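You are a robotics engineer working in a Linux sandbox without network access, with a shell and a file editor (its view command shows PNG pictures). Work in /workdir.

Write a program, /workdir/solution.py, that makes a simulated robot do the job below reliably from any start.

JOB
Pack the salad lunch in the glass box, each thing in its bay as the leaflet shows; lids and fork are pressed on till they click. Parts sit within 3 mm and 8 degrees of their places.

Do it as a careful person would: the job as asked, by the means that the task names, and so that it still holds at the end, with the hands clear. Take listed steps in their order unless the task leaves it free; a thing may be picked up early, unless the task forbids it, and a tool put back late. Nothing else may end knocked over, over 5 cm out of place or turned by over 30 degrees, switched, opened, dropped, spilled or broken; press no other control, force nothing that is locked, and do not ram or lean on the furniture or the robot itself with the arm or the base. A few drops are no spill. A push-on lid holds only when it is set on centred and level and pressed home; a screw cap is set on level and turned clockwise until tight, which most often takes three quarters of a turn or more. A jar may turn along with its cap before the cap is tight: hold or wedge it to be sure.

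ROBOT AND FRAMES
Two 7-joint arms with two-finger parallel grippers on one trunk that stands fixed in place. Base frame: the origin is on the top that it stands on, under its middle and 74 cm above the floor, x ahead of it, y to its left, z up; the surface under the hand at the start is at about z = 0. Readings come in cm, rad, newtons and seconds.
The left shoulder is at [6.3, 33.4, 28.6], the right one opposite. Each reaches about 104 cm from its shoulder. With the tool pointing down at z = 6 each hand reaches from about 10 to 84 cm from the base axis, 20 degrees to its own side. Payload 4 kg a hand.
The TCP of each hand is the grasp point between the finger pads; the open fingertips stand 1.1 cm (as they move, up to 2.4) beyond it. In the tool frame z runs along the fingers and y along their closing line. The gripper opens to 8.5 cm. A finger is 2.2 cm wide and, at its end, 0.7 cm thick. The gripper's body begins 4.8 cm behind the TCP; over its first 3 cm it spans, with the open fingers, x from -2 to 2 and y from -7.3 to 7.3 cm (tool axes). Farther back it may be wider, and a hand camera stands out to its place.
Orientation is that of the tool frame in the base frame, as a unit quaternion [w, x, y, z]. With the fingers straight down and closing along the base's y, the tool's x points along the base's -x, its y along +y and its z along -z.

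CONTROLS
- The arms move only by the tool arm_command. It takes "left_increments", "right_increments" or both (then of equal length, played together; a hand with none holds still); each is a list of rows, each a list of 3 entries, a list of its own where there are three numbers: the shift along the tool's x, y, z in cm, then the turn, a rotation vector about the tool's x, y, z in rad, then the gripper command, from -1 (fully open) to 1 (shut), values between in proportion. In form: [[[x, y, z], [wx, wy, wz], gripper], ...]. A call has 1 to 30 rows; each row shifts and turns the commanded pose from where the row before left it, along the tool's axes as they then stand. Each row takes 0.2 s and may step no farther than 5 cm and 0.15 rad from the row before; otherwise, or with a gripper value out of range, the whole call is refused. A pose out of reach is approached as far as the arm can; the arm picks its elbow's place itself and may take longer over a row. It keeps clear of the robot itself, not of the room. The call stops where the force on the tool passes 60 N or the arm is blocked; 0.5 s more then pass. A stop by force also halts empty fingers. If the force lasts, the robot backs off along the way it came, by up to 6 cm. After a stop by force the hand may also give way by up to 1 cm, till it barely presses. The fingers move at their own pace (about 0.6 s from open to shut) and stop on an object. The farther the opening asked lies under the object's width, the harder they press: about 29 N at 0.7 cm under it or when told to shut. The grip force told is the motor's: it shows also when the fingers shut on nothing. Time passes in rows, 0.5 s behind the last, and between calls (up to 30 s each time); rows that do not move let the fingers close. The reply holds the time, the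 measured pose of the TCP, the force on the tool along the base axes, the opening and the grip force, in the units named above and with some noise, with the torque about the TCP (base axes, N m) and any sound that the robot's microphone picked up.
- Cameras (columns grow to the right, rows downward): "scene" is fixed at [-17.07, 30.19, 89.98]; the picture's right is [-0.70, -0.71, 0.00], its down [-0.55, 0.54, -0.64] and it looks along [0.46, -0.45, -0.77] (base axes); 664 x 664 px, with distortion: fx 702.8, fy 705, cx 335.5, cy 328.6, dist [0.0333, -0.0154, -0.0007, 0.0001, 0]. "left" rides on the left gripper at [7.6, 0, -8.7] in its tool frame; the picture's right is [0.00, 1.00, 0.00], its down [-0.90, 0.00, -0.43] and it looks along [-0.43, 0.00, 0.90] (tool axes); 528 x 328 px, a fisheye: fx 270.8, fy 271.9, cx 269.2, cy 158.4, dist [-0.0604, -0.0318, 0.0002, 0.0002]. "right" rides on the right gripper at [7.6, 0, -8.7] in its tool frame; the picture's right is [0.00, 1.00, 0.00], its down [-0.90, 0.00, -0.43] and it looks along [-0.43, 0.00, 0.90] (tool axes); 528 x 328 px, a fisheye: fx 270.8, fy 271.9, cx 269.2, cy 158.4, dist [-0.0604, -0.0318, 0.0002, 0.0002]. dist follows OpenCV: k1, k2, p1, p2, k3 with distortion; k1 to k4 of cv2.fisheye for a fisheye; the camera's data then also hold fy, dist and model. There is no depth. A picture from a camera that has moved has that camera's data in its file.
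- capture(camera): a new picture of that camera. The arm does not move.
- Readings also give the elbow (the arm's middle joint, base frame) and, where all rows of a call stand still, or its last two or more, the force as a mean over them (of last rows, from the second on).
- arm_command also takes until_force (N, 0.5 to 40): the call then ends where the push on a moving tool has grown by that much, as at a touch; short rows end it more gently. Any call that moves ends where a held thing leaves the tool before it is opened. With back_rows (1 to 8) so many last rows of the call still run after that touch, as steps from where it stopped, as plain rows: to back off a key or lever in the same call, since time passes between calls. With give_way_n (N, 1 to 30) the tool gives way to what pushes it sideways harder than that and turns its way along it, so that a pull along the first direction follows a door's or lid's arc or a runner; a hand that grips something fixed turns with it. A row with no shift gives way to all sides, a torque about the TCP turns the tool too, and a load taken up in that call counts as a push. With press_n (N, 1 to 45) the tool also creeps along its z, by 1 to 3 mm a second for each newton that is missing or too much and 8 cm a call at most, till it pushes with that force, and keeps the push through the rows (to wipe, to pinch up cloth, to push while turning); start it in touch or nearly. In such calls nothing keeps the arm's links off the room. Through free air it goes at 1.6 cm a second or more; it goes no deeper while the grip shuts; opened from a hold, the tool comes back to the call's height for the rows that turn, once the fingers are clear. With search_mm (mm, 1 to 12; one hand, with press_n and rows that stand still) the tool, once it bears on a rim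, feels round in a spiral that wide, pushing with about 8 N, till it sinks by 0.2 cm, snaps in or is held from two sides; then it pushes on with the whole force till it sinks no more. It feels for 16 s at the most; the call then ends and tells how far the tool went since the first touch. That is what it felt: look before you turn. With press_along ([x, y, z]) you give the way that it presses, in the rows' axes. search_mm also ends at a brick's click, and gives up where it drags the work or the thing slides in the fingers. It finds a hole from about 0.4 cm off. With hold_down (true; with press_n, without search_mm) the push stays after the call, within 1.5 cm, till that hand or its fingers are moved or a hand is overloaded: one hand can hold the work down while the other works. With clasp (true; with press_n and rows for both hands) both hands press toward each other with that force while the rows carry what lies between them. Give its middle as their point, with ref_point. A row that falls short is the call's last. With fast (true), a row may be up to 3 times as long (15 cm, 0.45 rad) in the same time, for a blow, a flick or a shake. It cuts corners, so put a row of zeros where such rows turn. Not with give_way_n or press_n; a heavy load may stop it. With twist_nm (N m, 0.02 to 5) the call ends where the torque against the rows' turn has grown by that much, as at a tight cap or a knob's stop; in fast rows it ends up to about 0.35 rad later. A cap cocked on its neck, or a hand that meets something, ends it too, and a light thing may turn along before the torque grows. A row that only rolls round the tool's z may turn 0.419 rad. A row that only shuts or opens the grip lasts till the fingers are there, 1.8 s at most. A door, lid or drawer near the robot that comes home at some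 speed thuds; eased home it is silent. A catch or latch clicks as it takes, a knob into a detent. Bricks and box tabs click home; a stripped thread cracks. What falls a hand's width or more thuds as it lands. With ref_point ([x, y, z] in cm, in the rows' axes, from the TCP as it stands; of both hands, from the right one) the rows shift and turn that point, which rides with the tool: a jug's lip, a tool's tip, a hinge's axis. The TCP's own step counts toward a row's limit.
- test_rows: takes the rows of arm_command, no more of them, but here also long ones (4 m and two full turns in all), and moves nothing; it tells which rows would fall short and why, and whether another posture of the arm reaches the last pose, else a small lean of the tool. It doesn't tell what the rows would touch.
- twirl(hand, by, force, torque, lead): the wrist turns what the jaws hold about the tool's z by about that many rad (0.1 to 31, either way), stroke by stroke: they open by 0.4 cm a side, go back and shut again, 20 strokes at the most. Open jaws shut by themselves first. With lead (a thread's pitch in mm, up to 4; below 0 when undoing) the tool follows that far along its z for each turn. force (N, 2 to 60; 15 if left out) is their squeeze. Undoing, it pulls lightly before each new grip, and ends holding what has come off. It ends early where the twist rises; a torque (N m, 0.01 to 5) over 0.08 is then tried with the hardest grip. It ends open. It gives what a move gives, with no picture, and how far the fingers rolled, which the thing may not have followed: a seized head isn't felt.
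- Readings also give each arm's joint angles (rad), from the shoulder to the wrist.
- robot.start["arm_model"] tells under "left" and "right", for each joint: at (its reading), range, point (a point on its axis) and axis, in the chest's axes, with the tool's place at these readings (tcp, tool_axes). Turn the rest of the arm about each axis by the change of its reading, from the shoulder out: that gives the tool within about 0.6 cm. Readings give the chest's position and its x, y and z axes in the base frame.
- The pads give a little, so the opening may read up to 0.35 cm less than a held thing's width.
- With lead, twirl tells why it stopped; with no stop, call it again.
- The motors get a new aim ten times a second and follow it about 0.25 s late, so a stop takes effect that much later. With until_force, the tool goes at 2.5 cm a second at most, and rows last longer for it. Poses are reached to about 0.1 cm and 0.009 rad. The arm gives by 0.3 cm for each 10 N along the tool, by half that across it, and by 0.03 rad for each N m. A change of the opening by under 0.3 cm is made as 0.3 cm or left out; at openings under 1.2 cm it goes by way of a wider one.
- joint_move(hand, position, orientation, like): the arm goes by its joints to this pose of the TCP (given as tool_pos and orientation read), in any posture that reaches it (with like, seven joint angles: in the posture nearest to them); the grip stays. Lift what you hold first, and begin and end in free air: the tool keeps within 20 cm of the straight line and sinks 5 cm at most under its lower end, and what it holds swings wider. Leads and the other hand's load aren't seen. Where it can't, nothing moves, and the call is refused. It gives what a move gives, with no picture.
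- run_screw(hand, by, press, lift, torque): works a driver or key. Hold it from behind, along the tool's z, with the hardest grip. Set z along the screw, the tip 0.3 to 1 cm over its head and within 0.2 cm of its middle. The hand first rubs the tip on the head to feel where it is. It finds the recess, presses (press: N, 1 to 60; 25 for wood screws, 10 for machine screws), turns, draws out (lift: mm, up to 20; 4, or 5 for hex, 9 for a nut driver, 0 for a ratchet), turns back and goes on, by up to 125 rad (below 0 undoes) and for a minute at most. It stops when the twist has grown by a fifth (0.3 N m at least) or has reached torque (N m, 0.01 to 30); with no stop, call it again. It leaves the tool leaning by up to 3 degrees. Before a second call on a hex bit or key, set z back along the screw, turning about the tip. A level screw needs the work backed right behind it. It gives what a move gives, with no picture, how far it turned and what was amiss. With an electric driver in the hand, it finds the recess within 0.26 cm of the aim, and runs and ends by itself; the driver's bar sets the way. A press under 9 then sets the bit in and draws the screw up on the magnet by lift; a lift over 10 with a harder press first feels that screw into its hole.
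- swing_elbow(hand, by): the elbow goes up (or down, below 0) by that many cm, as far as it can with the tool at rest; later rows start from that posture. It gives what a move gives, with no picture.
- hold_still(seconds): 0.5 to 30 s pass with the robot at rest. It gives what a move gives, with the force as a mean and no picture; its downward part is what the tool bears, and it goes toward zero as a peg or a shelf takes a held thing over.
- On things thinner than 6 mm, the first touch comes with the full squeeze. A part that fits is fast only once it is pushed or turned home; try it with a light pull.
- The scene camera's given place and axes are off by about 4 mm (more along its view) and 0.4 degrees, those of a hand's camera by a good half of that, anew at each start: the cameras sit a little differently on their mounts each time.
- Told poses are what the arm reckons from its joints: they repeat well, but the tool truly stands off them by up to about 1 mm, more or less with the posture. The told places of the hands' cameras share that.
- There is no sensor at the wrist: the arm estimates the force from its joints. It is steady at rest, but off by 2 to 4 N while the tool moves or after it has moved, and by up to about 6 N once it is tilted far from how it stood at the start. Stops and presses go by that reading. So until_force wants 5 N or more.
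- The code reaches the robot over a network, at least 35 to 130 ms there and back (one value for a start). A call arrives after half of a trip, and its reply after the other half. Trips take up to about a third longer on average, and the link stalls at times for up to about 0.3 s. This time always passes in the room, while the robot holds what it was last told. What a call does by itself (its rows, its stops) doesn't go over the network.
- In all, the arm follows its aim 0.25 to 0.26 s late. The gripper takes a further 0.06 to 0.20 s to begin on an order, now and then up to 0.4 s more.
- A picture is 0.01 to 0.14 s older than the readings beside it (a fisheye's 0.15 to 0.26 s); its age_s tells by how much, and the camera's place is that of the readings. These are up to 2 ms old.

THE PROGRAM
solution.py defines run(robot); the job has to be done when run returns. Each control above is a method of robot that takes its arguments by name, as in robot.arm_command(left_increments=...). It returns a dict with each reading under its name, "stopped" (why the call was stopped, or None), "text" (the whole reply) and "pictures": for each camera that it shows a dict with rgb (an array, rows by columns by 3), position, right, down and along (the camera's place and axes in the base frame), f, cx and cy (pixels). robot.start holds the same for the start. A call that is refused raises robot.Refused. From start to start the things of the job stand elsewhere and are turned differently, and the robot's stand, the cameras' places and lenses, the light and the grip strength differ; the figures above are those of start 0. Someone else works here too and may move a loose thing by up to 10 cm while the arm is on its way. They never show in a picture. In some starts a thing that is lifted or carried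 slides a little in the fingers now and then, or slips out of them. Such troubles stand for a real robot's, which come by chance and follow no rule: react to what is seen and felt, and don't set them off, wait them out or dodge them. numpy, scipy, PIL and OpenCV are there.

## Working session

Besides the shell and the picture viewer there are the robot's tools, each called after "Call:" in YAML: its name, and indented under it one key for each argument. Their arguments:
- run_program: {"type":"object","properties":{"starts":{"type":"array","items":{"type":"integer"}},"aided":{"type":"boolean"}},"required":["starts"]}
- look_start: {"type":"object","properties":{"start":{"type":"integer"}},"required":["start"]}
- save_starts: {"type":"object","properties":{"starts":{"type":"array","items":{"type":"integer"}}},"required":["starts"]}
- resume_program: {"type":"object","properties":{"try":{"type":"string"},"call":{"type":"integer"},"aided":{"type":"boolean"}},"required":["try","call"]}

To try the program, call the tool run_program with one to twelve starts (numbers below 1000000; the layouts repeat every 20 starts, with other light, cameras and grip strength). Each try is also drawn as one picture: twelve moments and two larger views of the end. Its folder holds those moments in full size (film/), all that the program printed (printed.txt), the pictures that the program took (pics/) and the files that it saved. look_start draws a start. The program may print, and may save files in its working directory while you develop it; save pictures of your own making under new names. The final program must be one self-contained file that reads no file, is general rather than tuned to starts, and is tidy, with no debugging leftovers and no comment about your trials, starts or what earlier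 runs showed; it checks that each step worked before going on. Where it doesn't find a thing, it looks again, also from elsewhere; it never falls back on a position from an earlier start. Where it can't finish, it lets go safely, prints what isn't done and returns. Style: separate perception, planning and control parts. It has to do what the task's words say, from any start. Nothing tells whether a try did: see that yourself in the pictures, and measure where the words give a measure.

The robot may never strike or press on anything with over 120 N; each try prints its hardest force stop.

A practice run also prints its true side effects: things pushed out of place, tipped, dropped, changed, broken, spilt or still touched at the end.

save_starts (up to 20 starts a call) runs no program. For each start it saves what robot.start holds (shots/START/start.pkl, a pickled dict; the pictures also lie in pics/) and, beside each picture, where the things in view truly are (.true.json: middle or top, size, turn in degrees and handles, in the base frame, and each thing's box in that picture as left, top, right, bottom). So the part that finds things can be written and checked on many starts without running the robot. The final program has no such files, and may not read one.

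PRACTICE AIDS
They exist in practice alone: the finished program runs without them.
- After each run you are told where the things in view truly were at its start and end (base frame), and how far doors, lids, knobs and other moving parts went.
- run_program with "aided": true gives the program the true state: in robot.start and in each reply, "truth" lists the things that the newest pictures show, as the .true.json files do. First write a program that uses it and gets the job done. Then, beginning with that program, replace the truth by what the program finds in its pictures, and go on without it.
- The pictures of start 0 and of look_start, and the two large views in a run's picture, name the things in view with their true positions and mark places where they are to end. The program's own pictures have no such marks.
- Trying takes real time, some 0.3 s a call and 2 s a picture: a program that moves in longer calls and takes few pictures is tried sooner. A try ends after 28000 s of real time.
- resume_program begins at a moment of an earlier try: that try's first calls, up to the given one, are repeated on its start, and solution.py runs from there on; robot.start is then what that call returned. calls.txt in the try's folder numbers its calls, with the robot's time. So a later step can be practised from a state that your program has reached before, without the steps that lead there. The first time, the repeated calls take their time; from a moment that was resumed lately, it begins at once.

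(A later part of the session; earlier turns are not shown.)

```bash
cd /workdir/dev; cat parts/70_job.py
```

```text
# =============================================================================================
# The job
# =============================================================================================

SURVEYS = [((44, 22), (29, 22), (14, 22)), ((40, 40), (24, 42), (36, 2), (18, 6))]
PLACE_TOLERANCE, TURN_TOLERANCE = 0.2, 5 * DEG
NUDGES = [(0, 0), (0.18, 0), (-0.18, 0), (0, 0.18), (0, -0.18)]
ATTEMPTS = 20


class Job:
    def __init__(self, robot):
        self.hands = {side: Hand(robot, side) for side in SIDES}
        self.world, self.active, self.done, self.unsure = World(), self.hands["left"], [], False

    # ---- moving -----------------------------------------------------------------------------

    def other(self, hand):
        return self.hands[OTHER_SIDE[hand.side]]

    def side_costs(self, penalty):
        """What it costs to use each hand, with a penalty for changing hands."""
        return {side: penalty * (hand is not self.active) for side, hand in self.hands.items()}

    def plan(self, thing, place, failures, penalty):
        """The next move for a thing and its goals; if it can be, not for a hand that has found no way."""
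        astray = thing.kind is POT_LID and not thing.clicked and self.world.in_box(thing)
        goals = [] if astray else alike_poses(thing.kind, self.goal_of(place, thing))
        planner, costs = Planner(self.world, thing, failures), self.side_costs(penalty)
        fewest = min(hand.balks for hand in self.hands.values())
        willing = {side: cost for side, cost in costs.items() if self.hands[side].balks == fewest}
        move = planner.next_move(goals, willing)
        return move if move or willing == costs else planner.next_move(goals, costs), goals

    def forget_balks(self):
        for hand in self.hands.values():
            hand.balks = 0

    def obstacles(self, hand):
        """What the hand has to keep clear of on its ways through the air."""
        other = self.other(hand)
        tall = [solid for solid in self.world.solids(hand.thing, other.thing) if solid.corners()[:, 2].max() > 7]
        unseen = LEAFLET_ZONE if self.world.one(LEAFLET).pose is None else []
        return CLUTTER + MAST + list(COLUMNS.values()) + tall + unseen + other.bulk()

    def way_to(self, hand, stop):
        return route(hand.side, hand.joints, stop, hand.points(), self.obstacles(hand), hand.trail)

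    def travel(self, hand, stop):
        stops = self.way_to(hand, stop)
        if stops is None:
            raise NoWay("there is no clear way for the arm")
        for each in stops:
            hand.jump(each)

    def park(self, hand):
        stop = parking_stop(hand.side)
        if math.dist(hand.pose[:3, 3], stop.tool[:3, 3]) > 1:
            self.travel(hand, stop)

    def take_turn(self, side):
        """The hand of this side, once the other one is out of the way."""
        self.park(self.hands[OTHER_SIDE[side]])
        self.active = self.hands[side]
        return self.active

    def rise(self, hand):
        """Straight up, till the hand and its load are above all that stands on the table."""
        missing = CARRYING_HEIGHT - transform(hand.pose, hand.points())[:, 2].min()
        if missing > 0.5:
            hand.slide(shifted(hand.aim, UP * missing))

    # ---- looking ----------------------------------------------------------------------------

    def survey(self, spots, height=50):
        """Views from high above, by both hands."""
        views = []
        for side in sorted(SIDES, key=lambda side: self.hands[side] is not self.active):
            hand = self.take_turn(side)
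            hand.set_opening(FULLY_OPEN)
            for x, y in spots:
                self.travel(hand, survey_stop(side, x, y * OUTWARD[side], height))
                views.append(hand.look())
        return views

    def look_round(self, hand, target, count, distance, slants, used=None):
        """Views of a point from several sides, other than those used so far."""
        used = [] if used is None else used
        for extra in (0, 4, 9):
            stops = viewpoints(hand.side, target, distance + extra, slants, hand.points(), self.obstacles(hand))
            if len(stops) > count:
                break
        views = []
        while stops and len(views) < count:
            used.append(next_azimuth(stops, used, hand.joints))
            with contextlib.suppress(NoWay):
                self.travel(hand, stops.pop(used[-1]))
                views.append(hand.look())
        if len(views) < count:
            raise NoWay("the hand cannot look at that place")
        return views

    def find(self, things, views):
        """Search the views, and then new ones from elsewhere, till these things are all found."""
        for spots in (None, SURVEYS[1], SURVEYS[0]):
            views = views + self.survey(spots, 42) if spots else views
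            things = [thing for thing in things if not (views and self.world.search(thing, views))]
            if not things:
                break
        return things

    def get_ready(self):
        """Find everything, and learn from the box how the cameras sit on the hands."""
        world = self.world
        self.take_turn(min(SIDES, key=lambda side: self.hands[side].pose[1, 3] * OUTWARD[side]))
        views = self.survey(SURVEYS[0])
        for hand in self.hands.values():
            hand.camera.balance([view for view in views if view.camera is hand.camera])
        if world.box in self.find([world.one(LEAFLET), world.one(BOX_LID), world.box], views):
            raise Trouble("the box is not to be found")
        if world.box.pose[1, 0] > 0:
            world.box.pose = world.box.pose @ level(0, 0, 0, math.pi)
        for side in sorted(SIDES, key=lambda side: self.hands[side] is not self.active):
            views += self.calibrate(self.take_turn(side))
        self.find([thing for thing in world.things if thing is not world.box], views)
        world.rails = [DIVIDER_RAIL.placed(thing.pose) for thing in world.known() if thing.kind in DIVIDERS]

    def calibrate(self, hand):
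        box = self.world.box
        for _ in range(3):
            views = self.look_round(hand, box.middle - UP * 1.5, 5, 27, (24, 34, 14))
            found = calibrate(hand.camera, box.pose, views, self.world.covers(box))
            if found.score > 0.6:
                self.world.put(box, found.pose)
                return views
            hand.camera.offset[:] = 0
            self.find([box], views[-2:])
        raise Trouble("the box cannot be measured")

    def looker(self, thing, preferred):
        """The hand with which to look at a thing."""
        def cost(side):
            return self.hands[side].balks, max(reach_to(side, thing.middle), HANDY), side != preferred
        return self.take_turn(min(SIDES, key=cost))

    def locate(self, hand, thing):
        """Measure a thing closely, and make sure that its neighbours are still where they were."""
        world, used = self.world, []
        hand.set_opening(FULLY_OPEN)
        distance = 20 + 0.3 * thing.kind.size[0]
        slants = (14, 24, 34) if world.in_box(thing) else (24, 34, 14)
        views = self.look_round(hand, thing.middle, 2, distance, slants, used)
        agreed = world.measure(thing, views)
        if agreed and tilt_of(thing.pose) > 8 * DEG or not agreed and world.measure(thing, views[-1:]):
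            views = views[-1 - agreed:] + self.look_round(hand, thing.middle, 2, distance + 2, (34, 24, 14), used)
            agreed = world.measure(thing, views)
        if not agreed:
            self.find_anew(thing, views[-1:])
            raise Trouble(f"the {thing.kind.name} is not where it was")
        self.check_neighbours(thing, views)

    def find_anew(self, thing, views):
        """Search for a thing that is not where it seemed to be, and do not be misled there twice."""
        seemed, thing.handled = thing.middle, False
        if self.find([thing], views):
            thing.pose = None
        elif math.dist(seemed, thing.middle) < 1:
            thing.mistakes.append(seemed)

    def check_neighbours(self, thing, views):
        world = self.world
        loose = [other for other in world.known(thing) if not other.packed and other.kind is not LEAFLET
                 and math.dist(other.middle, thing.middle) < 25]
        gone = [other for other in loose if not world.follow(other, views)]
        self.find(gone, views)

    # ---- handling ---------------------------------------------------------------------------

    def pick(self, hand, thing, move):
        """Take the thing, after a last look from just above it."""
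        site, kind = move.pick, thing.kind
        hand.set_opening(site.opening)
        self.travel(hand, site.high)
        if not hand.feel(site.near, 1.0):
            raise Trouble("the fingers met something above the thing")
        spread = STILL * (2, 2, 1, 1, 1, 1.5)
        seen = refit(kind, thing.pose, [hand.look()], self.world.covers(thing), spread, (9, 6, 4, 3, 2))
        if seen.count > WELL_SEEN and seen.score < POOR_FIT:
            raise Trouble(f"the {kind.name} has moved")
        if seen.score > GOOD_FIT:
            thing.pose = seen.pose
        tool = thing.pose @ move.grasp.tool
        fingers = transform(tool, finger_points(move.grasp.width))
        flat = kind in DIVIDERS and gap(fingers, 0.0, self.world.floors()) < 0.4
        hand.slide(shifted(tool, site.near[:3, 3] - site.tool[:3, 3]))
        if not hand.feel(tool, 0.3, 0.45 if flat else 0.25):
            raise Trouble(f"the fingers met something beside the {kind.name}")
        if flat:
            hand.slide(shifted(tool, 0.25 * UP))
            hand.set_opening(move.grasp.width + 0.5)
            hand.touch_down()
        if not hand.close_on(thing, move.grasp):
            hand.set_opening(site.opening)
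            raise Trouble(f"the fingers missed the {kind.name}")
        hand.slide(site.near, 0.6)
        hand.slide(site.high.tool, 1.2)

    def hand_over(self, giver, meeting):
        """Pass the held thing to the other hand in the air. Returns that hand."""
        taker, thing, grasp = self.other(giver), giver.thing, meeting.grasp
        self.travel(giver, meeting.giver)
        thing.pose = giver.pose @ giver.held
        taker.set_opening(grasp.width + TAKING_SPARE)
        self.travel(taker, meeting.taker)
        leaver, width = taker, grasp.width
        try:
            if not (taker.feel(thing.pose @ grasp.tool, 0.7) and taker.close_on(thing, grasp)):
                raise Trouble(f"the {thing.kind.name} did not pass from hand to hand")
            giver.thing, leaver, width, self.active = None, giver, giver.width, taker
        finally:
            leaver.set_opening(width + TAKING_SPARE)
            leaver.slide(leaver.aim @ frame(-STAND_OFF * UP), 1.0)
        return self.take_turn(taker.side)

    def check_hold(self, hand):
        """Make sure that the hand still holds its thing. Returns whether the box is where it was."""
        thing, view = hand.thing, hand.look()
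        if not hand.holds():
            raise Trouble(f"the {thing.kind.name} has slipped out")
        thing.pose = hand.pose @ hand.held
        return self.world.follow(self.world.one(BOX_LID) if thing.kind is FORK else self.world.box, [view])

    def set_down(self, hand, move, goals, place):
        """Bring the held thing to a goal. With a place, the goals follow what holds that place."""
        thing, site, goal = hand.thing, move.drop, move.goal
        for _ in range(3):
            self.travel(hand, site.high)
            hand.slide(site.near, 1.0)
            before = self.goal_of(place, thing) if place else np.eye(4)
            if self.check_hold(hand):
                goal = (self.goal_of(place, thing) if place else np.eye(4)) @ inverse(before) @ goal
                if self.lower(hand, goal, site, place is not None):
                    return
                self.rise(hand)
            else:
                self.rise(hand)
                self.relocate_box(hand)
            grasp = Grasp(inverse(hand.held), hand.width)
            goals = alike_poses(thing.kind, self.goal_of(place, thing)) if place else goals
            site, goal = Planner(self.world, thing).best_drop(hand.side, grasp, goals)
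            if site is None:
                break
        raise Trouble(f"the {thing.kind.name} does not go into its place")

    def lower(self, hand, goal, site, final):
        """Lower the held thing onto its goal, press it home if it clicks there, and let go.

        A thing that has slid down in the fingers meets its support early; soft ones slide back.
        A pot lid is left lying on its pot, since pressing it in the grip would drag the pot aside.
        """
        thing = hand.thing
        tool, clicks = goal @ inverse(hand.held), hand.clicks
        seating = final and thing.kind in CLICKING and not thing.clicked
        pressing = seating and thing.kind is not POT_LID
        hand.slide(shifted(tool, UP * (site.near[2, 3] - site.tool[2, 3])))
        if final and thing.kind is SHORT_DIVIDER:
            inward = 0.2 * unit((self.world.box.middle - goal[:3, 3]) * (1, 1, 0))
            hand.slide(shifted(tool, UP * 7.0 + inward))
            if not (hand.feel(shifted(tool, UP * 5.3 + inward), 0.2) and hand.feel(shifted(tool, UP * 5.0), 0.1)):
                return False
        early = 0.55 if seating else 1.6
        for nudge in NUDGES if final and thing.kind not in SOFT else NUDGES[:1]:
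            aim = shifted(tool, goal[:3, :2] @ nudge)
            if any(nudge):
                hand.slide(shifted(aim, UP * (hand.pose[2, 3] - tool[2, 3] + 0.5)))
            if hand.feel(shifted(aim, UP * early), 0.3, 0.05):
                break
        else:
            return False
        hand.feel(shifted(aim, UP * (0.03 if thing.kind in SOFT else -0.6)), 0.1, 0.75)
        if pressing and hand.pose[2, 3] < aim[2, 3] - 0.4:
            return False
        if pressing and hand.clicks == clicks:
            hand.press_down((10, 15, 19, 23, 27), 0.25)
        thing.pose, thing.handled, thing.presses = goal, True, 0
        self.let_go(hand, site.opening)
        thing.clicked |= seating and hand.clicks > clicks
        return True

    def let_go(self, hand, opening):
        hand.thing = None
        hand.set_opening(opening)
        self.lift_off(hand)

    def lift_off(self, hand):
        hand.slide(shifted(hand.aim, UP * 4), 0.8)
        self.rise(hand)

    def relocate_box(self, hand):
        box = self.world.box
        for _ in range(2):
            views = self.look_round(hand, box.middle, 2, 30, (14, 24))
            hand.thing.pose = hand.pose @ hand.held
            if self.world.measure(box, views):
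                return
            self.world.search(box, views)
        raise Trouble("the box is not where it was")

    def touch_top(self, thing, depth, slack):
        """Set the shut fingertips of a hand on the middle of a thing. Returns that hand."""
        planner, costs = Planner(self.world, thing), self.side_costs(0.3)
        sites = {side: site for side in SIDES if (site := planner.pressing_site(side))}
        if not sites:
            raise Trouble(f"the fingers cannot get at the {thing.kind.name}")
        hand, thing.handled = self.take_turn(min(sites, key=lambda side: sites[side].cost + costs[side])), False
        self.point_at(hand, sites[hand.side], -depth, slack)
        return hand

    def clicks(self):
        return sum(hand.clicks for hand in self.hands.values())

    def press_home(self, thing):
        """Press on the middle of a thing till it clicks."""
        thing.presses, clicks = thing.presses + 1, self.clicks()
        try:
            hand = self.touch_top(thing, 0.7, 0.85 if thing.kind is POT_LID else 1.2)
            if self.clicks() == clicks:
                hand.press_down((15, 22, 29, 36), 0.5)
            self.lift_off(hand)
        finally:
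            thing.clicked = self.clicks() > clicks

    def drag(self, thing):
        """Draw a thing that is wedged in the box toward the middle of its bay. Returns whether it was tried."""
        if not self.world.in_box(thing) or thing.kind in (BOX_LID, FORK):
            return False
        bays = [self.goal_of(place)[:3, 3] for place in LEAFLET_STEPS if place.kind in SOFT + POTS]
        way = min(((bay - thing.middle) * (1, 1, 0) for bay in bays), key=np.linalg.norm)
        hand, clicks, self.unsure = self.touch_top(thing, 1.4, 2.2), self.clicks(), True
        hand.slide(shifted(hand.aim, unit(way) * min(np.linalg.norm(way), 2.5)), 0.25, 2 * TOUCH)
        self.lift_off(hand)
        thing.clicked |= thing.kind is POT_LID and self.clicks() > clicks
        return True

    def push(self, thing, failures):
        """Shift a loose thing to where the fingers have room for it. Returns whether there is a way to."""
        push = None if thing.clicked else Planner(self.world, thing, failures).best_push()
        if push is None:
            return False
        hand, tool, thing.misses = self.take_turn(push.side), push.site.tool, 0
        failures.append(tool)
        self.point_at(hand, push.site, 0.25, 0.2)
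        if gap(transform(tool, finger_points(0)), 0.0, self.world.floors()) < 0.2:
            hand.touch_down()
            hand.slide(shifted(hand.aim, 0.08 * UP))
        start, way = hand.aim, unit(push.shift)
        hand.slide(shifted(start, push.shift + 0.5 * way), 0.4, TOUCH)
        gone = (hand.pose - start)[:3, 3] @ way
        thing.pose, thing.handled = shifted(thing.pose, way * max(gone - 0.5, 0)), False
        hand.slide(shifted(hand.aim, 0.2 * UP - way * min(gone, 0.4)))
        self.lift_off(hand)
        return True

    def point_at(self, hand, site, height, slack):
        """Bring the shut fingertips down to a height over a site, or to a touch within the slack."""
        hand.set_opening(0)
        self.travel(hand, site.high)
        if not (hand.feel(site.near, 1.0) and hand.feel(shifted(site.tool, UP * height), 0.1, slack)):
            raise Trouble("the fingertips met something on their way down")

    def carry(self, thing, move, goals, place, failures):
        """Make a move. It is the last one for the thing if it ends at one of the goals."""
        hand, thing.origin = self.take_turn(move.side), thing.pose
        failures.append(move.pick.tool)
        thing.misses += 1
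        self.pick(hand, thing, move)
        failures.pop()
        thing.misses = 0
        if move.meeting:
            hand = self.hand_over(hand, move.meeting)
        final = any(move.goal is goal for goal in goals)
        self.set_down(hand, move, goals if final else [move.goal], place if final else None)
        self.forget_balks()

    def put_aside(self, hand):
        """Leave the held thing where it came from, or at a free spot, or else right below."""
        thing, grasp = hand.thing, Grasp(inverse(hand.held), hand.width)
        planner = Planner(self.world, thing)
        for goals in ([thing.origin], planner.resting_poses(np.eye(3)), planner.resting_poses(thing.origin[:3, :3])):
            site, goal = planner.best_drop(hand.side, grasp, goals)
            if site and self.way_to(hand, site.high):
                self.travel(hand, site.high)
                hand.slide(site.near, 1.0)
                if self.lower(hand, goal, site, False):
                    return
                break
        hand.feel(shifted(hand.aim, -UP * transform(hand.pose, hand.points())[:, 2].min()), 0.4)
        thing.pose = hand.pose @ hand.held
        self.let_go(hand, hand.width + 1.2)

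    def recover(self):
        """After trouble: come up clear of the things, and empty the hand or look for what it lost."""
        hand, thing = self.active, self.active.thing
        if thing and not hand.holds():
            x, y, _ = transform(hand.pose @ hand.held, thing.kind.middle)
            hand.thing, thing.pose, thing.handled, thing.mistakes = None, None, False, []
            thing.dropped, self.unsure = True, self.unsure or self.world.box.outside(x, y) < 8
            hand.set_opening(hand.width + 0.7)
            self.rise(hand)
            hand.set_opening(FULLY_OPEN)
            self.find([thing], self.look_round(self.take_turn(hand.side), np.array([x, y, 2]), 3, 32, (14, 24, 34)))
        self.rise(hand)
        if hand.thing:
            self.put_aside(self.take_turn(hand.side))

    # ---- the steps --------------------------------------------------------------------------

    def goal_of(self, place, thing=None):
        """Where a place is now. A pot lid that has clicked on takes its pot to the pot's own place."""
        if thing and thing.clicked and place.holder in POTS:
            return self.goal_of(next(step for step in LEAFLET_STEPS if step.kind is place.holder)) @ place.pose
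        return self.world.one(place.holder).pose @ place.pose

    def sits(self, thing, place):
        """Whether the thing was last seen at its place. A pot lid that lies level near by is on its pot."""
        kind, goal = thing.kind, self.goal_of(place, thing)
        off = transform(inverse(goal), thing.middle) - kind.middle
        turns = [np.linalg.norm(difference(pose, thing.pose)[3:]) for pose in alike_poses(kind, goal)]
        turn = min(turns) if kind.period else tilt_of(thing.pose)
        slack = 3 if thing.clicked and kind is not POT_LID else 1
        reach = 1.0 if kind is POT_LID and not thing.clicked else slack * PLACE_TOLERANCE
        return np.linalg.norm(off[:2]) < reach and abs(off[2]) < slack * 0.35 and turn < slack * TURN_TOLERANCE

    def choose(self, place):
        """Of the things of its kind that are still loose, the one to put at a place."""
        things = [thing for thing in self.world.things if thing.kind is place.kind and not thing.packed]
        return min(things, key=lambda thing: math.dist(thing.middle, self.world.box.middle)
                   if thing.pose is not None else math.inf)

    def advance(self, thing, place, failures):
        """Look at the thing and do the next thing that it needs. Returns True if it needs nothing."""
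        if thing.pose is None and self.find([thing], []):
            raise Trouble(f"the {thing.kind.name} is not to be found")
        if self.unsure and not self.world.in_box(thing):
            self.inspect()
        near_place = math.dist(thing.pose[:3, 3], self.goal_of(place)[:3, 3]) < 1
        rough = None if near_place else self.plan(thing, place, failures, 0.1)[0]
        self.locate(self.looker(thing, rough.side if rough else self.active.side), thing)
        if self.sits(thing, place):
            if thing.kind not in CLICKING or thing.clicked:
                return True
            if thing.presses < 2:
                self.press_home(thing)
                return False
            if thing.kind is FORK:
                # Its two faces look alike, but it clicks in only with the right one up.
                thing.pose = FORK.turned(thing.pose, about_x(math.pi))
        move, goals = self.plan(thing, place, failures, 0.7)
        self.unsure |= not goals
        if thing.dropped and thing.misses >= 2 and self.push(thing, failures):
            return False
        if move:
            self.carry(thing, move, goals, place, failures)
        elif not (self.make_room(thing, goals) or self.push(thing, failures) or self.drag(thing)):
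            raise Trouble(f"the {thing.kind.name} cannot be gripped where it is")
        return False

    def make_room(self, thing, goals):
        """Move a loose neighbour to a free spot if it keeps the fingers from the thing."""
        world, costs = self.world, dict.fromkeys(SIDES, 0)
        for other in sorted(world.known(thing), key=lambda other: other.outside(*thing.middle[:2])):
            if other.packed or other.kind in FIXTURES + DIVIDERS or other.outside(*thing.middle[:2]) > 11:
                continue
            if Planner(world, thing, without=other).next_move(goals, costs):
                self.locate(self.looker(other, self.active.side), other)
                planner = Planner(world, other)
                if move := planner.best_move(other.pose, planner.resting_poses(np.eye(3)), costs):
                    self.carry(other, move, [], None, [])
                    return True
        return False

    def pack(self, thing, place):
        failures, last_trouble = [], f"the {thing.kind.name} does not stay at its place"
        thing.packed = False
        self.forget_balks()
        for _ in range(ATTEMPTS):
            try:
                self.recover()
                if self.advance(thing, place, failures):
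                    thing.packed = True
                    if thing.kind is BOX_LID and thing.pose[:3, 0] @ self.world.box.pose[:3, 0] < 0:
                        thing.pose = thing.pose @ level(0, 0, 0, math.pi)
                    return
            except Trouble as trouble:
                last_trouble = trouble
                self.active.balks += isinstance(trouble, NoWay)
                print(f"Trying again, since {trouble}.")
        raise Trouble(str(last_trouble))

    def inspect(self):
        """Something has gone astray at the open box: see again to the food and the pots in it."""
        self.unsure = False
        covered = [place.holder for _, place in self.done if place.kind is POT_LID]
        if not self.world.one(BOX_LID).packed:
            for thing, place in self.done:
                if thing.kind not in DIVIDERS + tuple(covered):
                    self.pack(thing, place)

    def run(self):
        try:
            self.get_ready()
            for place in LEAFLET_STEPS:
                thing = self.choose(place)
                self.pack(thing, place)
                self.done.append((thing, place))
            print("The lunch is packed.")
        except Trouble as trouble:
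            missing = ", ".join(place.kind.name for place in LEAFLET_STEPS[len(self.done):])
            print(f"Giving up, since {trouble}. Not packed: {missing}.")
        self.withdraw()

    def withdraw(self):
        """Let go of all, and take the hands clear."""
        for hand in (self.active, self.other(self.active)):
            try:
                self.rise(hand)
                if hand.thing and hand.holds():
                    self.put_aside(hand)
                self.park(hand)
            except Trouble as trouble:
                print(f"The {hand.side} hand stays where it is, since {trouble}.")


def run(robot):
    Job(robot).run()
```

```bash
cd /workdir/dev; cat parts/43_grasps.py
```

```text
# =============================================================================================
# Planning: where to grip a thing and where to set it down
# =============================================================================================

CARRYING_HEIGHT = 11.0
ACROSS, ALONG, ANY_WAY = (0, 180), (-90, 90), range(0, 360, 15)

# For a thing in one of the stances, the pads meet it at a height over its middle and at a spot on
# its x axis, and the fingertips pass that point by a depth. The hand turns about the upright, leans
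# about its closing line, and rolls out of square where it has to.
Grip = namedtuple("Grip", "cost width turns height depths leans spots stances rolls",
                  defaults=[(0,), UPRIGHT, (0,)])
POT_GRIPS = [Grip(0, 4.28, ANY_WAY, 0.7, (1.1, 0.9, 0.6), (0, 10, 20, 30, 44, 56, 70, 86)),
             Grip(0.3, 4.2, ANY_WAY, 0.0, (0.9, 0.3), (0, 20), stances=UPSIDE_DOWN)]
EDGE_GRIP = Grip(0.3, 4.8, ACROSS, 0.0, (0.45, 0.15, 0.0), (0, 15, 30), (0, -1.4, 1.4, -2.8, 2.8, -4.0, 4.0),
                 ON_FACE, (0, 12, 24, 36))
GRIPS = {
    LONG_DIVIDER: [Grip(0, 1.1, ACROSS, 1.6, (1.7, 1.0), (0, 10, 20)),
                   Grip(0.3, 0.3, ACROSS, 1.6, (1.7, 1.0), (0, 10, 20), (-2.0, 2.0, -4.0, 4.0, -5.2, 5.2, -5.9, 5.9),
                        UPRIGHT + UPSIDE_DOWN),
                   EDGE_GRIP._replace(spots=EDGE_GRIP.spots + (-5.5, 5.5))],
    SHORT_DIVIDER: [Grip(0, 0.3, ACROSS, 1.6, (1.7, 1.0), (0, 10, 20), (0, -1.4, 1.4, -2.8, 2.8, -4.2, 4.2)),
                    EDGE_GRIP],
    LETTUCE: [Grip(0, 5.45, ALONG, 1.2, (1.5, 1.1, 0.8, 0.5), (0, 10, 20, 30)),
              Grip(0.3, 4.95, ACROSS, 1.1, (1.6, 1.0), (0, 15, 30)),
              Grip(0.3, 5.45, ALONG, 1.2, (1.5, 0.8), (0, 20, 45), stances=ON_FACE + UPSIDE_DOWN),
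              Grip(0.3, 4.95, ACROSS, 1.2, (1.5, 0.8), (0, 20, 45), stances=ON_END + UPSIDE_DOWN),
              Grip(0.6, 3.8, ACROSS, 1.2, (1.5, 0.8), (0, 20), stances=ON_FACE),
              Grip(0.6, 3.8, ALONG, 1.2, (1.5, 0.8), (0, 20), stances=ON_END)],
    EGG: [Grip(0, 5.49, ALONG, 0.9, (0.7, 0.5, 0.35), (0, 10, 20, 30)),
          Grip(0.3, 4.3, ACROSS, 0.9, (1.1, 0.8, 0.5), (0, 15, 30)),
          Grip(0.3, 5.49, ALONG, 0.2, (1.3, 0.7), (0, 20, 40), stances=ON_FACE),
          Grip(0.3, 4.3, ACROSS, -0.9, (0.5, 0.2), (0, 15), stances=UPSIDE_DOWN),
          Grip(0.6, 5.49, ALONG, -0.9, (0.5, 0.2), (0, 15), stances=UPSIDE_DOWN)],
    DRESSING: POT_GRIPS,
    BACON: POT_GRIPS,
    POT_LID: [Grip(0, 4.93, ANY_WAY, 0.35, (0.7, 0.5, 0.3, 0.15), (0, 8, 16, 24, 32)),
              Grip(0.3, 4.93, ANY_WAY, 0.35, (0.7, 0.4), (0, 16), stances=UPSIDE_DOWN),
              Grip(0.6, 4.93, ANY_WAY, 0.0, (0.5,), (45, 58, 90), stances=UPRIGHT + UPSIDE_DOWN),
              Grip(3.0, 1.1, ACROSS, 2.2, (1.0, 0.6, 0.3), (0,), stances=ON_RIM)],
    BOX_LID: [Grip(0, 2.4, ACROSS, 0.45, (0.62, 0.45, 0.3), (0, 8, 16))],
    FORK: [Grip(0, 1.4, ACROSS, 0.25, (0.53, 0.38, 0.22), (0, 8, 16, 24), (-0.8,)),
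           Grip(0.3, 1.4, ACROSS, 0.25, (0.53, 0.38, 0.22), (0, 8, 16, 24), (-2.0, 1.5, -4.5), UPRIGHT + UPSIDE_DOWN),
           Grip(0.3, 1.4, ACROSS, 0.25, (0.0,), (32, 40), (-0.8, 1.5))],
}

# A grasp is the tool's pose in the thing's frame. A site is where the hand takes or leaves a thing:
# it comes from high above to a pose near by, and from there straight to the tool pose. In a move
# with a meeting, the other hand takes the thing over in the air and sets it down. In a push, the
# shut fingers shift a thing along the table.
Grasp = namedtuple("Grasp", "tool width cost square", defaults=[0.0, True])
Site = namedtuple("Site", "tool near high opening cost")
Meeting = namedtuple("Meeting", "giver taker grasp")
Move = namedtuple("Move", "side grasp pick drop goal meeting", defaults=[None])
Push = namedtuple("Push", "side site shift")
STAND_OFF, TAKING_SPARE = 7.0, 2.0
GREATEST_LEAN, CAPPING_LEAN = 63 * DEG, 10 * DEG


def both_ways(angles):
    return sorted({sign * angle * DEG for angle in angles for sign in (-1, 1)})


@functools.lru_cache(maxsize=None)
def grasps(kind):
    found = []
    for grip in GRIPS[kind]:
        for stance, turn, lean, roll, depth, spot in itertools.product(
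                grip.stances, grip.turns, both_ways(grip.leans), both_ways(grip.rolls), grip.depths, grip.spots):
            axes = stance.T @ about_z(turn * DEG) @ about_x(roll) @ tool_axes(0, lean)
            width, slant = grip.width * math.cos(roll), abs(math.sin(roll))
            point = kind.middle + (spot, 0, 0) + grip.height * stance[2]
            tcp = point + (depth + slant * grip.width / 2 - tip_reach(width)) * axes[:, 2]
            cost = grip.cost + abs(lean) / (35 * DEG) + grip.depths[0] - depth + 0.4 * abs(spot) + 3 * slant
            found.append(Grasp(frame(tcp, axes), width, cost, roll == 0))
    return sorted(found, key=lambda grasp: grasp.cost)


def alike_poses(kind, pose):
    """The poses in which a thing is the same as in this one."""
    turns = ANY_WAY if not kind.period else (0,) if kind in (LETTUCE, EGG, FORK) else (0, 180)
    return [pose @ level(0, 0, 0, turn * DEG) for turn in turns]


@functools.lru_cache(maxsize=None)
def swept_hand(width):
    """Balls (x, y, z, radius) that cover a hand as it comes up to a thing and shuts on it."""
    fingers = np.vstack([finger_points(width)[::2], finger_points(width + TAKING_SPARE)[::2]])
    balls = np.vstack([np.c_[fingers, np.zeros(len(fingers))], HAND_BALLS])
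    return np.vstack([balls, balls[::3] - (0, 0, 3, 0)])


def hands_apart(first, second):
    """Whether two hands can hold a thing at the same time."""
    a, b = swept_hand(first.width), swept_hand(second.width)
    distances = cdist(transform(first.tool, a[:, :3]), transform(second.tool, b[:, :3]))
    return (distances - a[:, 3:] * 1.2 - b[:, 3] * 1.2).min() > 0.5


class Planner:
    """Plans how to move one thing among the others, with the idle arm parked."""

    def __init__(self, world, thing, failures=(), without=None):
        self.world, self.thing, self.kind, self.failures = world, thing, thing.kind, failures
        self.solids = world.solids(thing, without) + MAST + list(COLUMNS.values())
        self.floors, self.sites = world.floors(), {}
        tall = [solid for solid in self.solids if solid.corners()[:, 2].max() > CARRYING_HEIGHT]
        self.tall = {side: tall + arm_solids(other, parking_stop(other).posture.joints)[:4]
                     for side, other in OTHER_SIDE.items()}

    def site(self, side, pose, grasp, taking):
        """The site for a hand that takes or leaves the thing at a pose, or None if there is none."""
        tool = pose @ grasp.tool
        key = (side, taking, grasp.width, tuple(np.rint(tool[:3].ravel() * 500)))
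        if key not in self.sites:
            self.sites[key] = self.fit_hand(side, pose, tool, grasp.width, taking)
        return self.sites[key]

    def fit_hand(self, side, pose, tool, width, taking):
        way = unit(UP - tool[2, 1] * tool[:3, 1])
        capping = self.kind is POT_LID and not taking and self.world.box.outside(*pose[:2, 3]) < 0
        if way[2] < 0.7 or -tool[2, 2] < math.cos(CAPPING_LEAN if capping else GREATEST_LEAN):
            return None
        corners = transform(pose, self.kind.hull)
        solids = nearby(self.solids, tool[:3, 3], 24)
        if taking:
            rise = corners[:, 2].max() + 1.2 - transform(tool, finger_points(width))[:, 2].min()
        else:
            close = nearby(solids, transform(pose, self.kind.middle), 5.0)
            tops = [solid.corners()[:, 2].max() for solid in close]
            rise = min(max(tops, default=0), CARRYING_HEIGHT - 2) + 1.0 - corners[:, 2].min()
        near = shifted(tool, way * max(rise, 1.5) / way[2])
        high = shifted(near, UP * max(CARRYING_HEIGHT - corners[:, 2].min() - max(rise, 1.5), 1.0))
        arm = self.fit_arm(side, tool, high)
        if arm is None:
            return None
        own = [solid.placed(pose) for solid in self.kind.solids]
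        if min(hand_gap(each, solids + own + self.floors) for each in (tool, near)) < 0.15:
            return None
        least = 1.5 * abs(tool[2, 1]) - 0.05 if self.kind in DIVIDERS else -0.05 if has_fallen(pose) else 0.08
        if gap(transform(tool, finger_points(width)), 0.0, self.floors) < least:
            return None
        fingers = self.fit_fingers(tool, way, width, taking, nearby(solids, tool[:3, 3], 10), own)
        if fingers is None:
            return None
        failed = sum(abs(difference(tool, other)).max() < 0.3 for other in self.failures)
        return Site(tool, near, Stop(high, arm[0]), fingers[0], arm[1] + fingers[1] + failed)

    def fit_arm(self, side, tool, high):
        """A posture over the site from which the arm can go straight down, and its cost."""
        for swivel in SWIVELS:
            low, raised = solve_posture(side, tool, swivel), solve_posture(side, high, swivel)
            if not (low and raised) or abs(low.joints - raised.joints).max() > 1.0:
                continue
            tall = self.tall[side]
            if min(arm_gap(side, low, tall), arm_gap(side, raised, tall), hand_gap(high, tall)) > SWING_MARGIN / 2:
                return raised, max(low.strain, raised.strain) + 0.03 * max(reach_to(side, tool[:3, 3]) - HANDY, 0)
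        return None

    def fit_fingers(self, tool, way, width, taking, solids, own):
        """The opening with which the fingers best pass the thing and its neighbours, and its cost."""
        best, spares = None, (2.0, 1.4, 0.9, 0.6) if taking else (0.7, 0.5)
        shut = transform(tool, finger_points(width))
        for spare in spares:
            opening = max(width + spare, 1.5)
            points = transform(tool, finger_points(opening))
            if min(gap(points, 0.0, self.floors), gap(points, 0.0, own)) < 0.06:
                continue
            swept = np.vstack([shut] + [points + way * rise for rise in (0, 1.5, 4)])
            room = gap(swept, 0.0, solids)
            cost = 2 * max(0.7 - room, 0) + (0.6 if taking else 1.0) * (spares[0] - spare)
            if room > 0.03 and (best is None or cost < best[1]):
                best = opening, cost
        return best

    def best_drop(self, side, grasp, goals):
        """The cheapest site at which the hand can leave the thing at one of the goals, and that goal."""
        drops = [(self.site(side, goal, grasp, False), goal) for goal in goals]
        return min((each for each in drops if each[0]), key=lambda each: each[0].cost, default=(None, None))

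    def best_move(self, pose, goals, side_costs):
        best, least = None, math.inf
        for grasp in grasps(self.kind):
            for side, side_cost in side_costs.items():
                cost = grasp.cost + side_cost
                pick = self.site(side, pose, grasp, True) if cost < least else None
                if pick and cost + pick.cost < least:
                    drop, goal = self.best_drop(side, grasp, goals)
                    if drop and cost + pick.cost + drop.cost < least:
                        best, least = Move(side, grasp, pick, drop, goal), cost + pick.cost + drop.cost
        return best

    def meeting(self, side, first, second):
        """Stops at which the hand of this side holds the thing out, and the other is about to take it."""
        other, (a, b) = OTHER_SIDE[side], (first.tool[:3, 2], second.tool[:3, 2])
        apart = unit(a - b)
        together = unit(a + b) if np.linalg.norm(a + b) > 0.1 else unit(np.cross(first.tool[:3, 1], apart))
        own = np.c_[together, apart, np.cross(together, apart)]
        solids, best, least = CLUTTER + nearby(self.solids, np.array([34, 0, 30]), 45), None, math.inf
        for x, y, z, angle in itertools.product((30, 36, 24), (0, -10, 10), (19, 25, 31), range(0, 360, 30)):
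            toward, across = about_y(angle * DEG) @ -UP, np.array([0, -OUTWARD[side], 0])
            pose = frame((x, y, z), np.c_[toward, across, np.cross(toward, across)] @ own.T) @ frame(-self.kind.middle)
            cost = 0.05 * z + 0.02 * abs(y)
            tools = pose @ first.tool, pose @ second.tool, pose @ second.tool @ frame(-STAND_OFF * UP)
            ways = [postures(*each) for each in zip((side, other, other), tools)] if cost < least else [[]]
            if not all(ways) or abs(ways[1][0].joints - ways[2][0].joints).max() > 0.8:
                continue
            giver, taker, waiting = (each[0] for each in ways)
            cost += giver.strain + taker.strain + waiting.strain
            if cost < least and min(clearances(arm, posture.joints, finger_points(4), solids).min() for arm, posture
                                    in ((side, giver), (other, taker), (other, waiting))) > SWING_MARGIN + 0.5:
                best, least = Meeting(Stop(tools[0], giver), Stop(tools[2], waiting), second), cost
        return best

    def best_handover(self, pose, goals):
        """A move in which one hand picks the thing up and the other one sets it down."""
        pairs, square = [], [grasp for grasp in grasps(self.kind) if grasp.square]
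        for side in SIDES:
            picks = ((grasp, site) for grasp in square if (site := self.site(side, pose, grasp, True)))
            drops = ((grasp, *drop) for grasp in square if (drop := self.best_drop(OTHER_SIDE[side], grasp, goals))[0])
            picks = list(itertools.islice(picks, 48))
            drops = list(itertools.islice(drops, 48)) if picks else []
            for (second, drop, goal), (first, pick) in itertools.product(drops, picks):
                cost = first.cost + pick.cost + 1.5 * second.cost + drop.cost
                pairs.append((cost, second, Move(side, first, pick, drop, goal)))
        fitting = (pair for pair in sorted(pairs, key=lambda pair: pair[0]) if hands_apart(pair[2].grasp, pair[1]))
        for _, second, move in itertools.islice(fitting, 12):
            if meeting := self.meeting(move.side, move.grasp, second):
                return move._replace(meeting=meeting)
        return None

    def resting_poses(self, axes, count=2):
        """Poses, like these axes but for a turn, at a few handy, level spots with room all round."""
        grid = np.stack(np.meshgrid(np.arange(0, 60.0), np.arange(-64, 65.0), 1.5, indexing="ij"), -1)[:, :, 0]
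        room = np.min([solid.distance(grid + UP * rise) for solid in self.solids for rise in (-1, 1, 5)], 0)
        edges = [block(*board.kind.size[:2], -9, 19).placed(board.pose) for board in self.world.boards()]
        rim = np.min([abs(edge.distance(grid)) for edge in edges], 0, initial=9)
        merit = np.where((room > 1.5) & (rim > 1.0), np.minimum(room, 7) + np.minimum(rim, 2), -math.inf)
        spots = np.array([(x, y) for x in range(14, 46, 2) for y in range(-46, 48, 2)])
        turns = [about_z(turn * DEG) @ axes for turn in range(0, 360, 30)]
        body = np.array(list(itertools.product(np.linspace(-0.5, 0.5, 9), repeat=3))) * self.kind.size
        footprints = [np.unique(np.rint(body @ turn[:2].T).astype(int), axis=0) + spots[:, None] for turn in turns]
        merits = np.array([merit[cells[..., 0], cells[..., 1] + 64].min(1) for cells in footprints])
        ways = cdist(spots, [self.thing.middle[:2]])[:, 0]
        reaches = cdist(spots, [shoulder[:2] for shoulder in SHOULDERS.values()])
        awkward = np.maximum(0.5 * (28 - reaches), 0.2 * (reaches - HANDY)).clip(0).sum(1)
        ranks = np.median(np.maximum(merits, 0), 0) + merits.max(0) - awkward - np.where(ways < 4, 9, 0.1 * ways)
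        poses = []
        while count and ranks.max() > -math.inf:
            index, count = ranks.argmax(), count - 1
            (x, y), ranks = spots[index], np.where(cdist(spots, spots[index][None])[:, 0] < 10, -math.inf, ranks)
            poses += [self.kind.resting(x, y, self.world.floor_at(x, y), turn)
                      for turn, each in zip(turns, merits[:, index]) if each > 0]
        return poses

    def next_move(self, goals, side_costs):
        """A move to one of the goals, or else to a free spot at which the thing is easier to grip."""
        pose = self.thing.pose
        move = self.best_move(pose, goals, side_costs)
        if move:
            return move
        as_it_lies = self.resting_poses(pose[:3, :3])
        if self.kind in DIVIDERS:
            return self.best_handover(pose, goals) or self.best_move(pose, as_it_lies, side_costs)
        upright = self.resting_poses(np.eye(3))
        move = self.best_move(pose, upright, side_costs)
        if move or not has_fallen(pose):
            return move
        promising = [each for each in as_it_lies[::2] if self.best_move(each, upright, side_costs)]
        return (self.best_move(pose, promising, side_costs) or self.best_handover(pose, upright)
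                or self.best_move(pose, as_it_lies, side_costs))

    def pressing_site(self, side):
        """A site at which the shut fingers stand on the middle of the thing."""
        own, heights = self.thing.solids(), np.arange(0, 5, 0.05)
        top = self.thing.middle + UP * next(
            (each for each in heights if gap(self.thing.middle + oval_outline(2.2, 2.2, each), 0.0, own) > 0), 5)
        solids, sites = nearby(self.solids, top, 24), []
        for turn, lean in itertools.product(ANY_WAY, both_ways((0, 8, 16, 32))):
            axes = tool_axes(yaw_of(self.thing.pose) + turn * DEG, lean)
            tool = frame(top + 0.2 * UP - axes @ (1.1 * np.sign(lean), 0, tip_reach(0)), axes)
            high, fingers = shifted(tool, UP * (CARRYING_HEIGHT + 1 - top[2])), transform(tool, finger_points(0))
            arm, room = self.fit_arm(side, tool, high), min(gap(fingers, 0.0, solids), hand_gap(tool, solids))
            if arm and room > 0.15 and gap(fingers, 0.0, own) > 0.1:
                cost = arm[1] + abs(lean) / (16 * DEG) - 2 * min(room, 1.0) + 0.2 * abs(math.sin(turn * DEG))
                sites.append(Site(tool, shifted(tool, UP), Stop(high, arm[0]), 0.0, cost))
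        return min(sites, key=lambda site: site.cost, default=None)

    def body(self, shrink):
        """Points all through the thing, but for a rim as thick as given."""
        ticks = [np.linspace(-half, half, int(2.5 * half) + 2) for half in np.maximum(self.kind.size / 2 - shrink, 0)]
        points = transform(self.thing.pose, np.array(list(itertools.product(*ticks))) + self.kind.middle)
        return points[::len(points) // 400 + 1]

    def clear_shifts(self):
        """For each way along the table, the free shift that brings the thing to most room, and its merit."""
        body, middle, found = self.body(0.4), self.thing.middle, []
        bottom, boards = body[:, 2].min(), [board.solids()[0] for board in self.world.boards()]
        solids = [solid for solid in nearby(self.solids + boards, middle, 24)
                  if solid.corners()[:, 2].max() > bottom + 0.3]
        flat = body * (1, 1, 0) + UP * (bottom + 0.3)
        for turn in range(0, 360, 10):
            shifts = np.arange(0, 12, 0.25)[:, None] * about_z(yaw_of(self.thing.pose) + turn * DEG)[:, 0]
            gaps, rooms = (np.min([solid.distance(points + shifts[:, None]) for solid in solids + MAST], 0)
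                           for points in (body, flat))
            free = np.cumsum((gaps[:, gaps[0] > 0.1] < 0.05).any(1)) == 0
            merits = []
            for shift, room in list(zip(shifts[free], np.minimum(rooms[free], 3.0)))[6::2]:
                floors = {self.world.floor_at(*(point + shift)[:2]) for point in flat[::len(flat) // 8 + 1]}
                reach = min(reach_to(side, middle + shift) for side in SIDES)
                cost = 0.04 * np.linalg.norm(shift) + 0.1 * max(26 - reach, reach - 42, 0) + 0.7 * len(floors)
                merits.append((room.mean() + 0.5 * room.min() - cost, shift))
            found += sorted(merits, key=lambda each: -each[0])[:1]
        return sorted(found, key=lambda each: -each[0])

    def starts_behind(self, way):
        """Tool poses, with their costs, from which the shut fingers meet the thing when they go that way."""
        own, body, middle, across = self.thing.solids(), self.body(0.0), self.thing.middle, np.cross(UP, way)
        backs = np.arange(11, 0, -0.2)[:, None] * way
        for aside, floor, rise in itertools.product((0, -1.2, 1.2), (0.0, BOARD_TOP), (0.1, 0.7, 1.15)):
            met = body[abs((body - middle) @ across - aside) < 0.6, 2] > floor + rise + (0.35 if rise > 0.1 else 0.1)
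            if not met.any() or floor + rise < body[:, 2].min() - 1.2:
                continue
            for turn, lean in itertools.product(range(0, 360, 90), both_ways((0, 16, 32))):
                axes = tool_axes(math.atan2(way[1], way[0]) + turn * DEG, lean)
                fingers = finger_points(0) @ axes.T
                tips = fingers[fingers[:, 2] < fingers[:, 2].min() + 0.05].mean(0)
                places = middle * (1, 1, 0) + (floor + rise) * UP + aside * across - tips - backs
                gaps = np.min([solid.distance(fingers[::2] + places[:, None]).min(1) for solid in own], 0)
                cost = abs(lean) + floor + rise + 0.5 * abs(aside)
                yield frame(places[max(np.argmax(gaps < 0.4) - 1, 0)], axes), cost

    def pushing_site(self, side, shift):
        """A site just behind the thing from which the shut fingers can push it by a shift."""
        solids, own = nearby(self.solids, self.thing.middle, 30), self.thing.solids()
        for tool, cost in sorted(self.starts_behind(unit(shift)), key=lambda start: start[1]):
            path = [shifted(tool, UP * rise) for rise in (1, 2, 4)]
            path += [shifted(tool, share * (shift + 0.5 * unit(shift))) for share in np.linspace(0, 1, 7)]
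            swept = np.array([transform(each, finger_points(0)) for each in path])
            if gap(swept, 0.0, self.floors) < 0.05 or gap(swept, 0.0, solids) < 0.1 or gap(swept[:3], 0.0, own) < 0.2:
                continue
            high = shifted(tool, UP * (CARRYING_HEIGHT + 3.5 - tool[2, 3]))
            arm = self.fit_arm(side, path[-1], tool) and self.fit_arm(side, tool, high)
            failed = any(math.dist(tool[:3, 3], other[:3, 3]) < 1 for other in self.failures)
            if arm and not failed and min(hand_gap(each, solids + self.floors) for each in path) > 0.3:
                return Site(tool, shifted(tool, UP), Stop(high, arm[0]), 0.0, cost + arm[1])
        return None

    def best_push(self):
        """The best of the clear shifts that a hand can give the thing, or None."""
        sides = sorted(SIDES, key=lambda side: abs(reach_to(side, self.thing.middle) - 36))
        pushes = ((site.cost - 2 * merit, Push(side, site, shift)) for side in sides
                  for merit, shift in self.clear_shifts() if (site := self.pushing_site(side, shift)))
        return min(itertools.islice(pushes, 10), key=lambda each: each[0], default=(0, None))[1]
```

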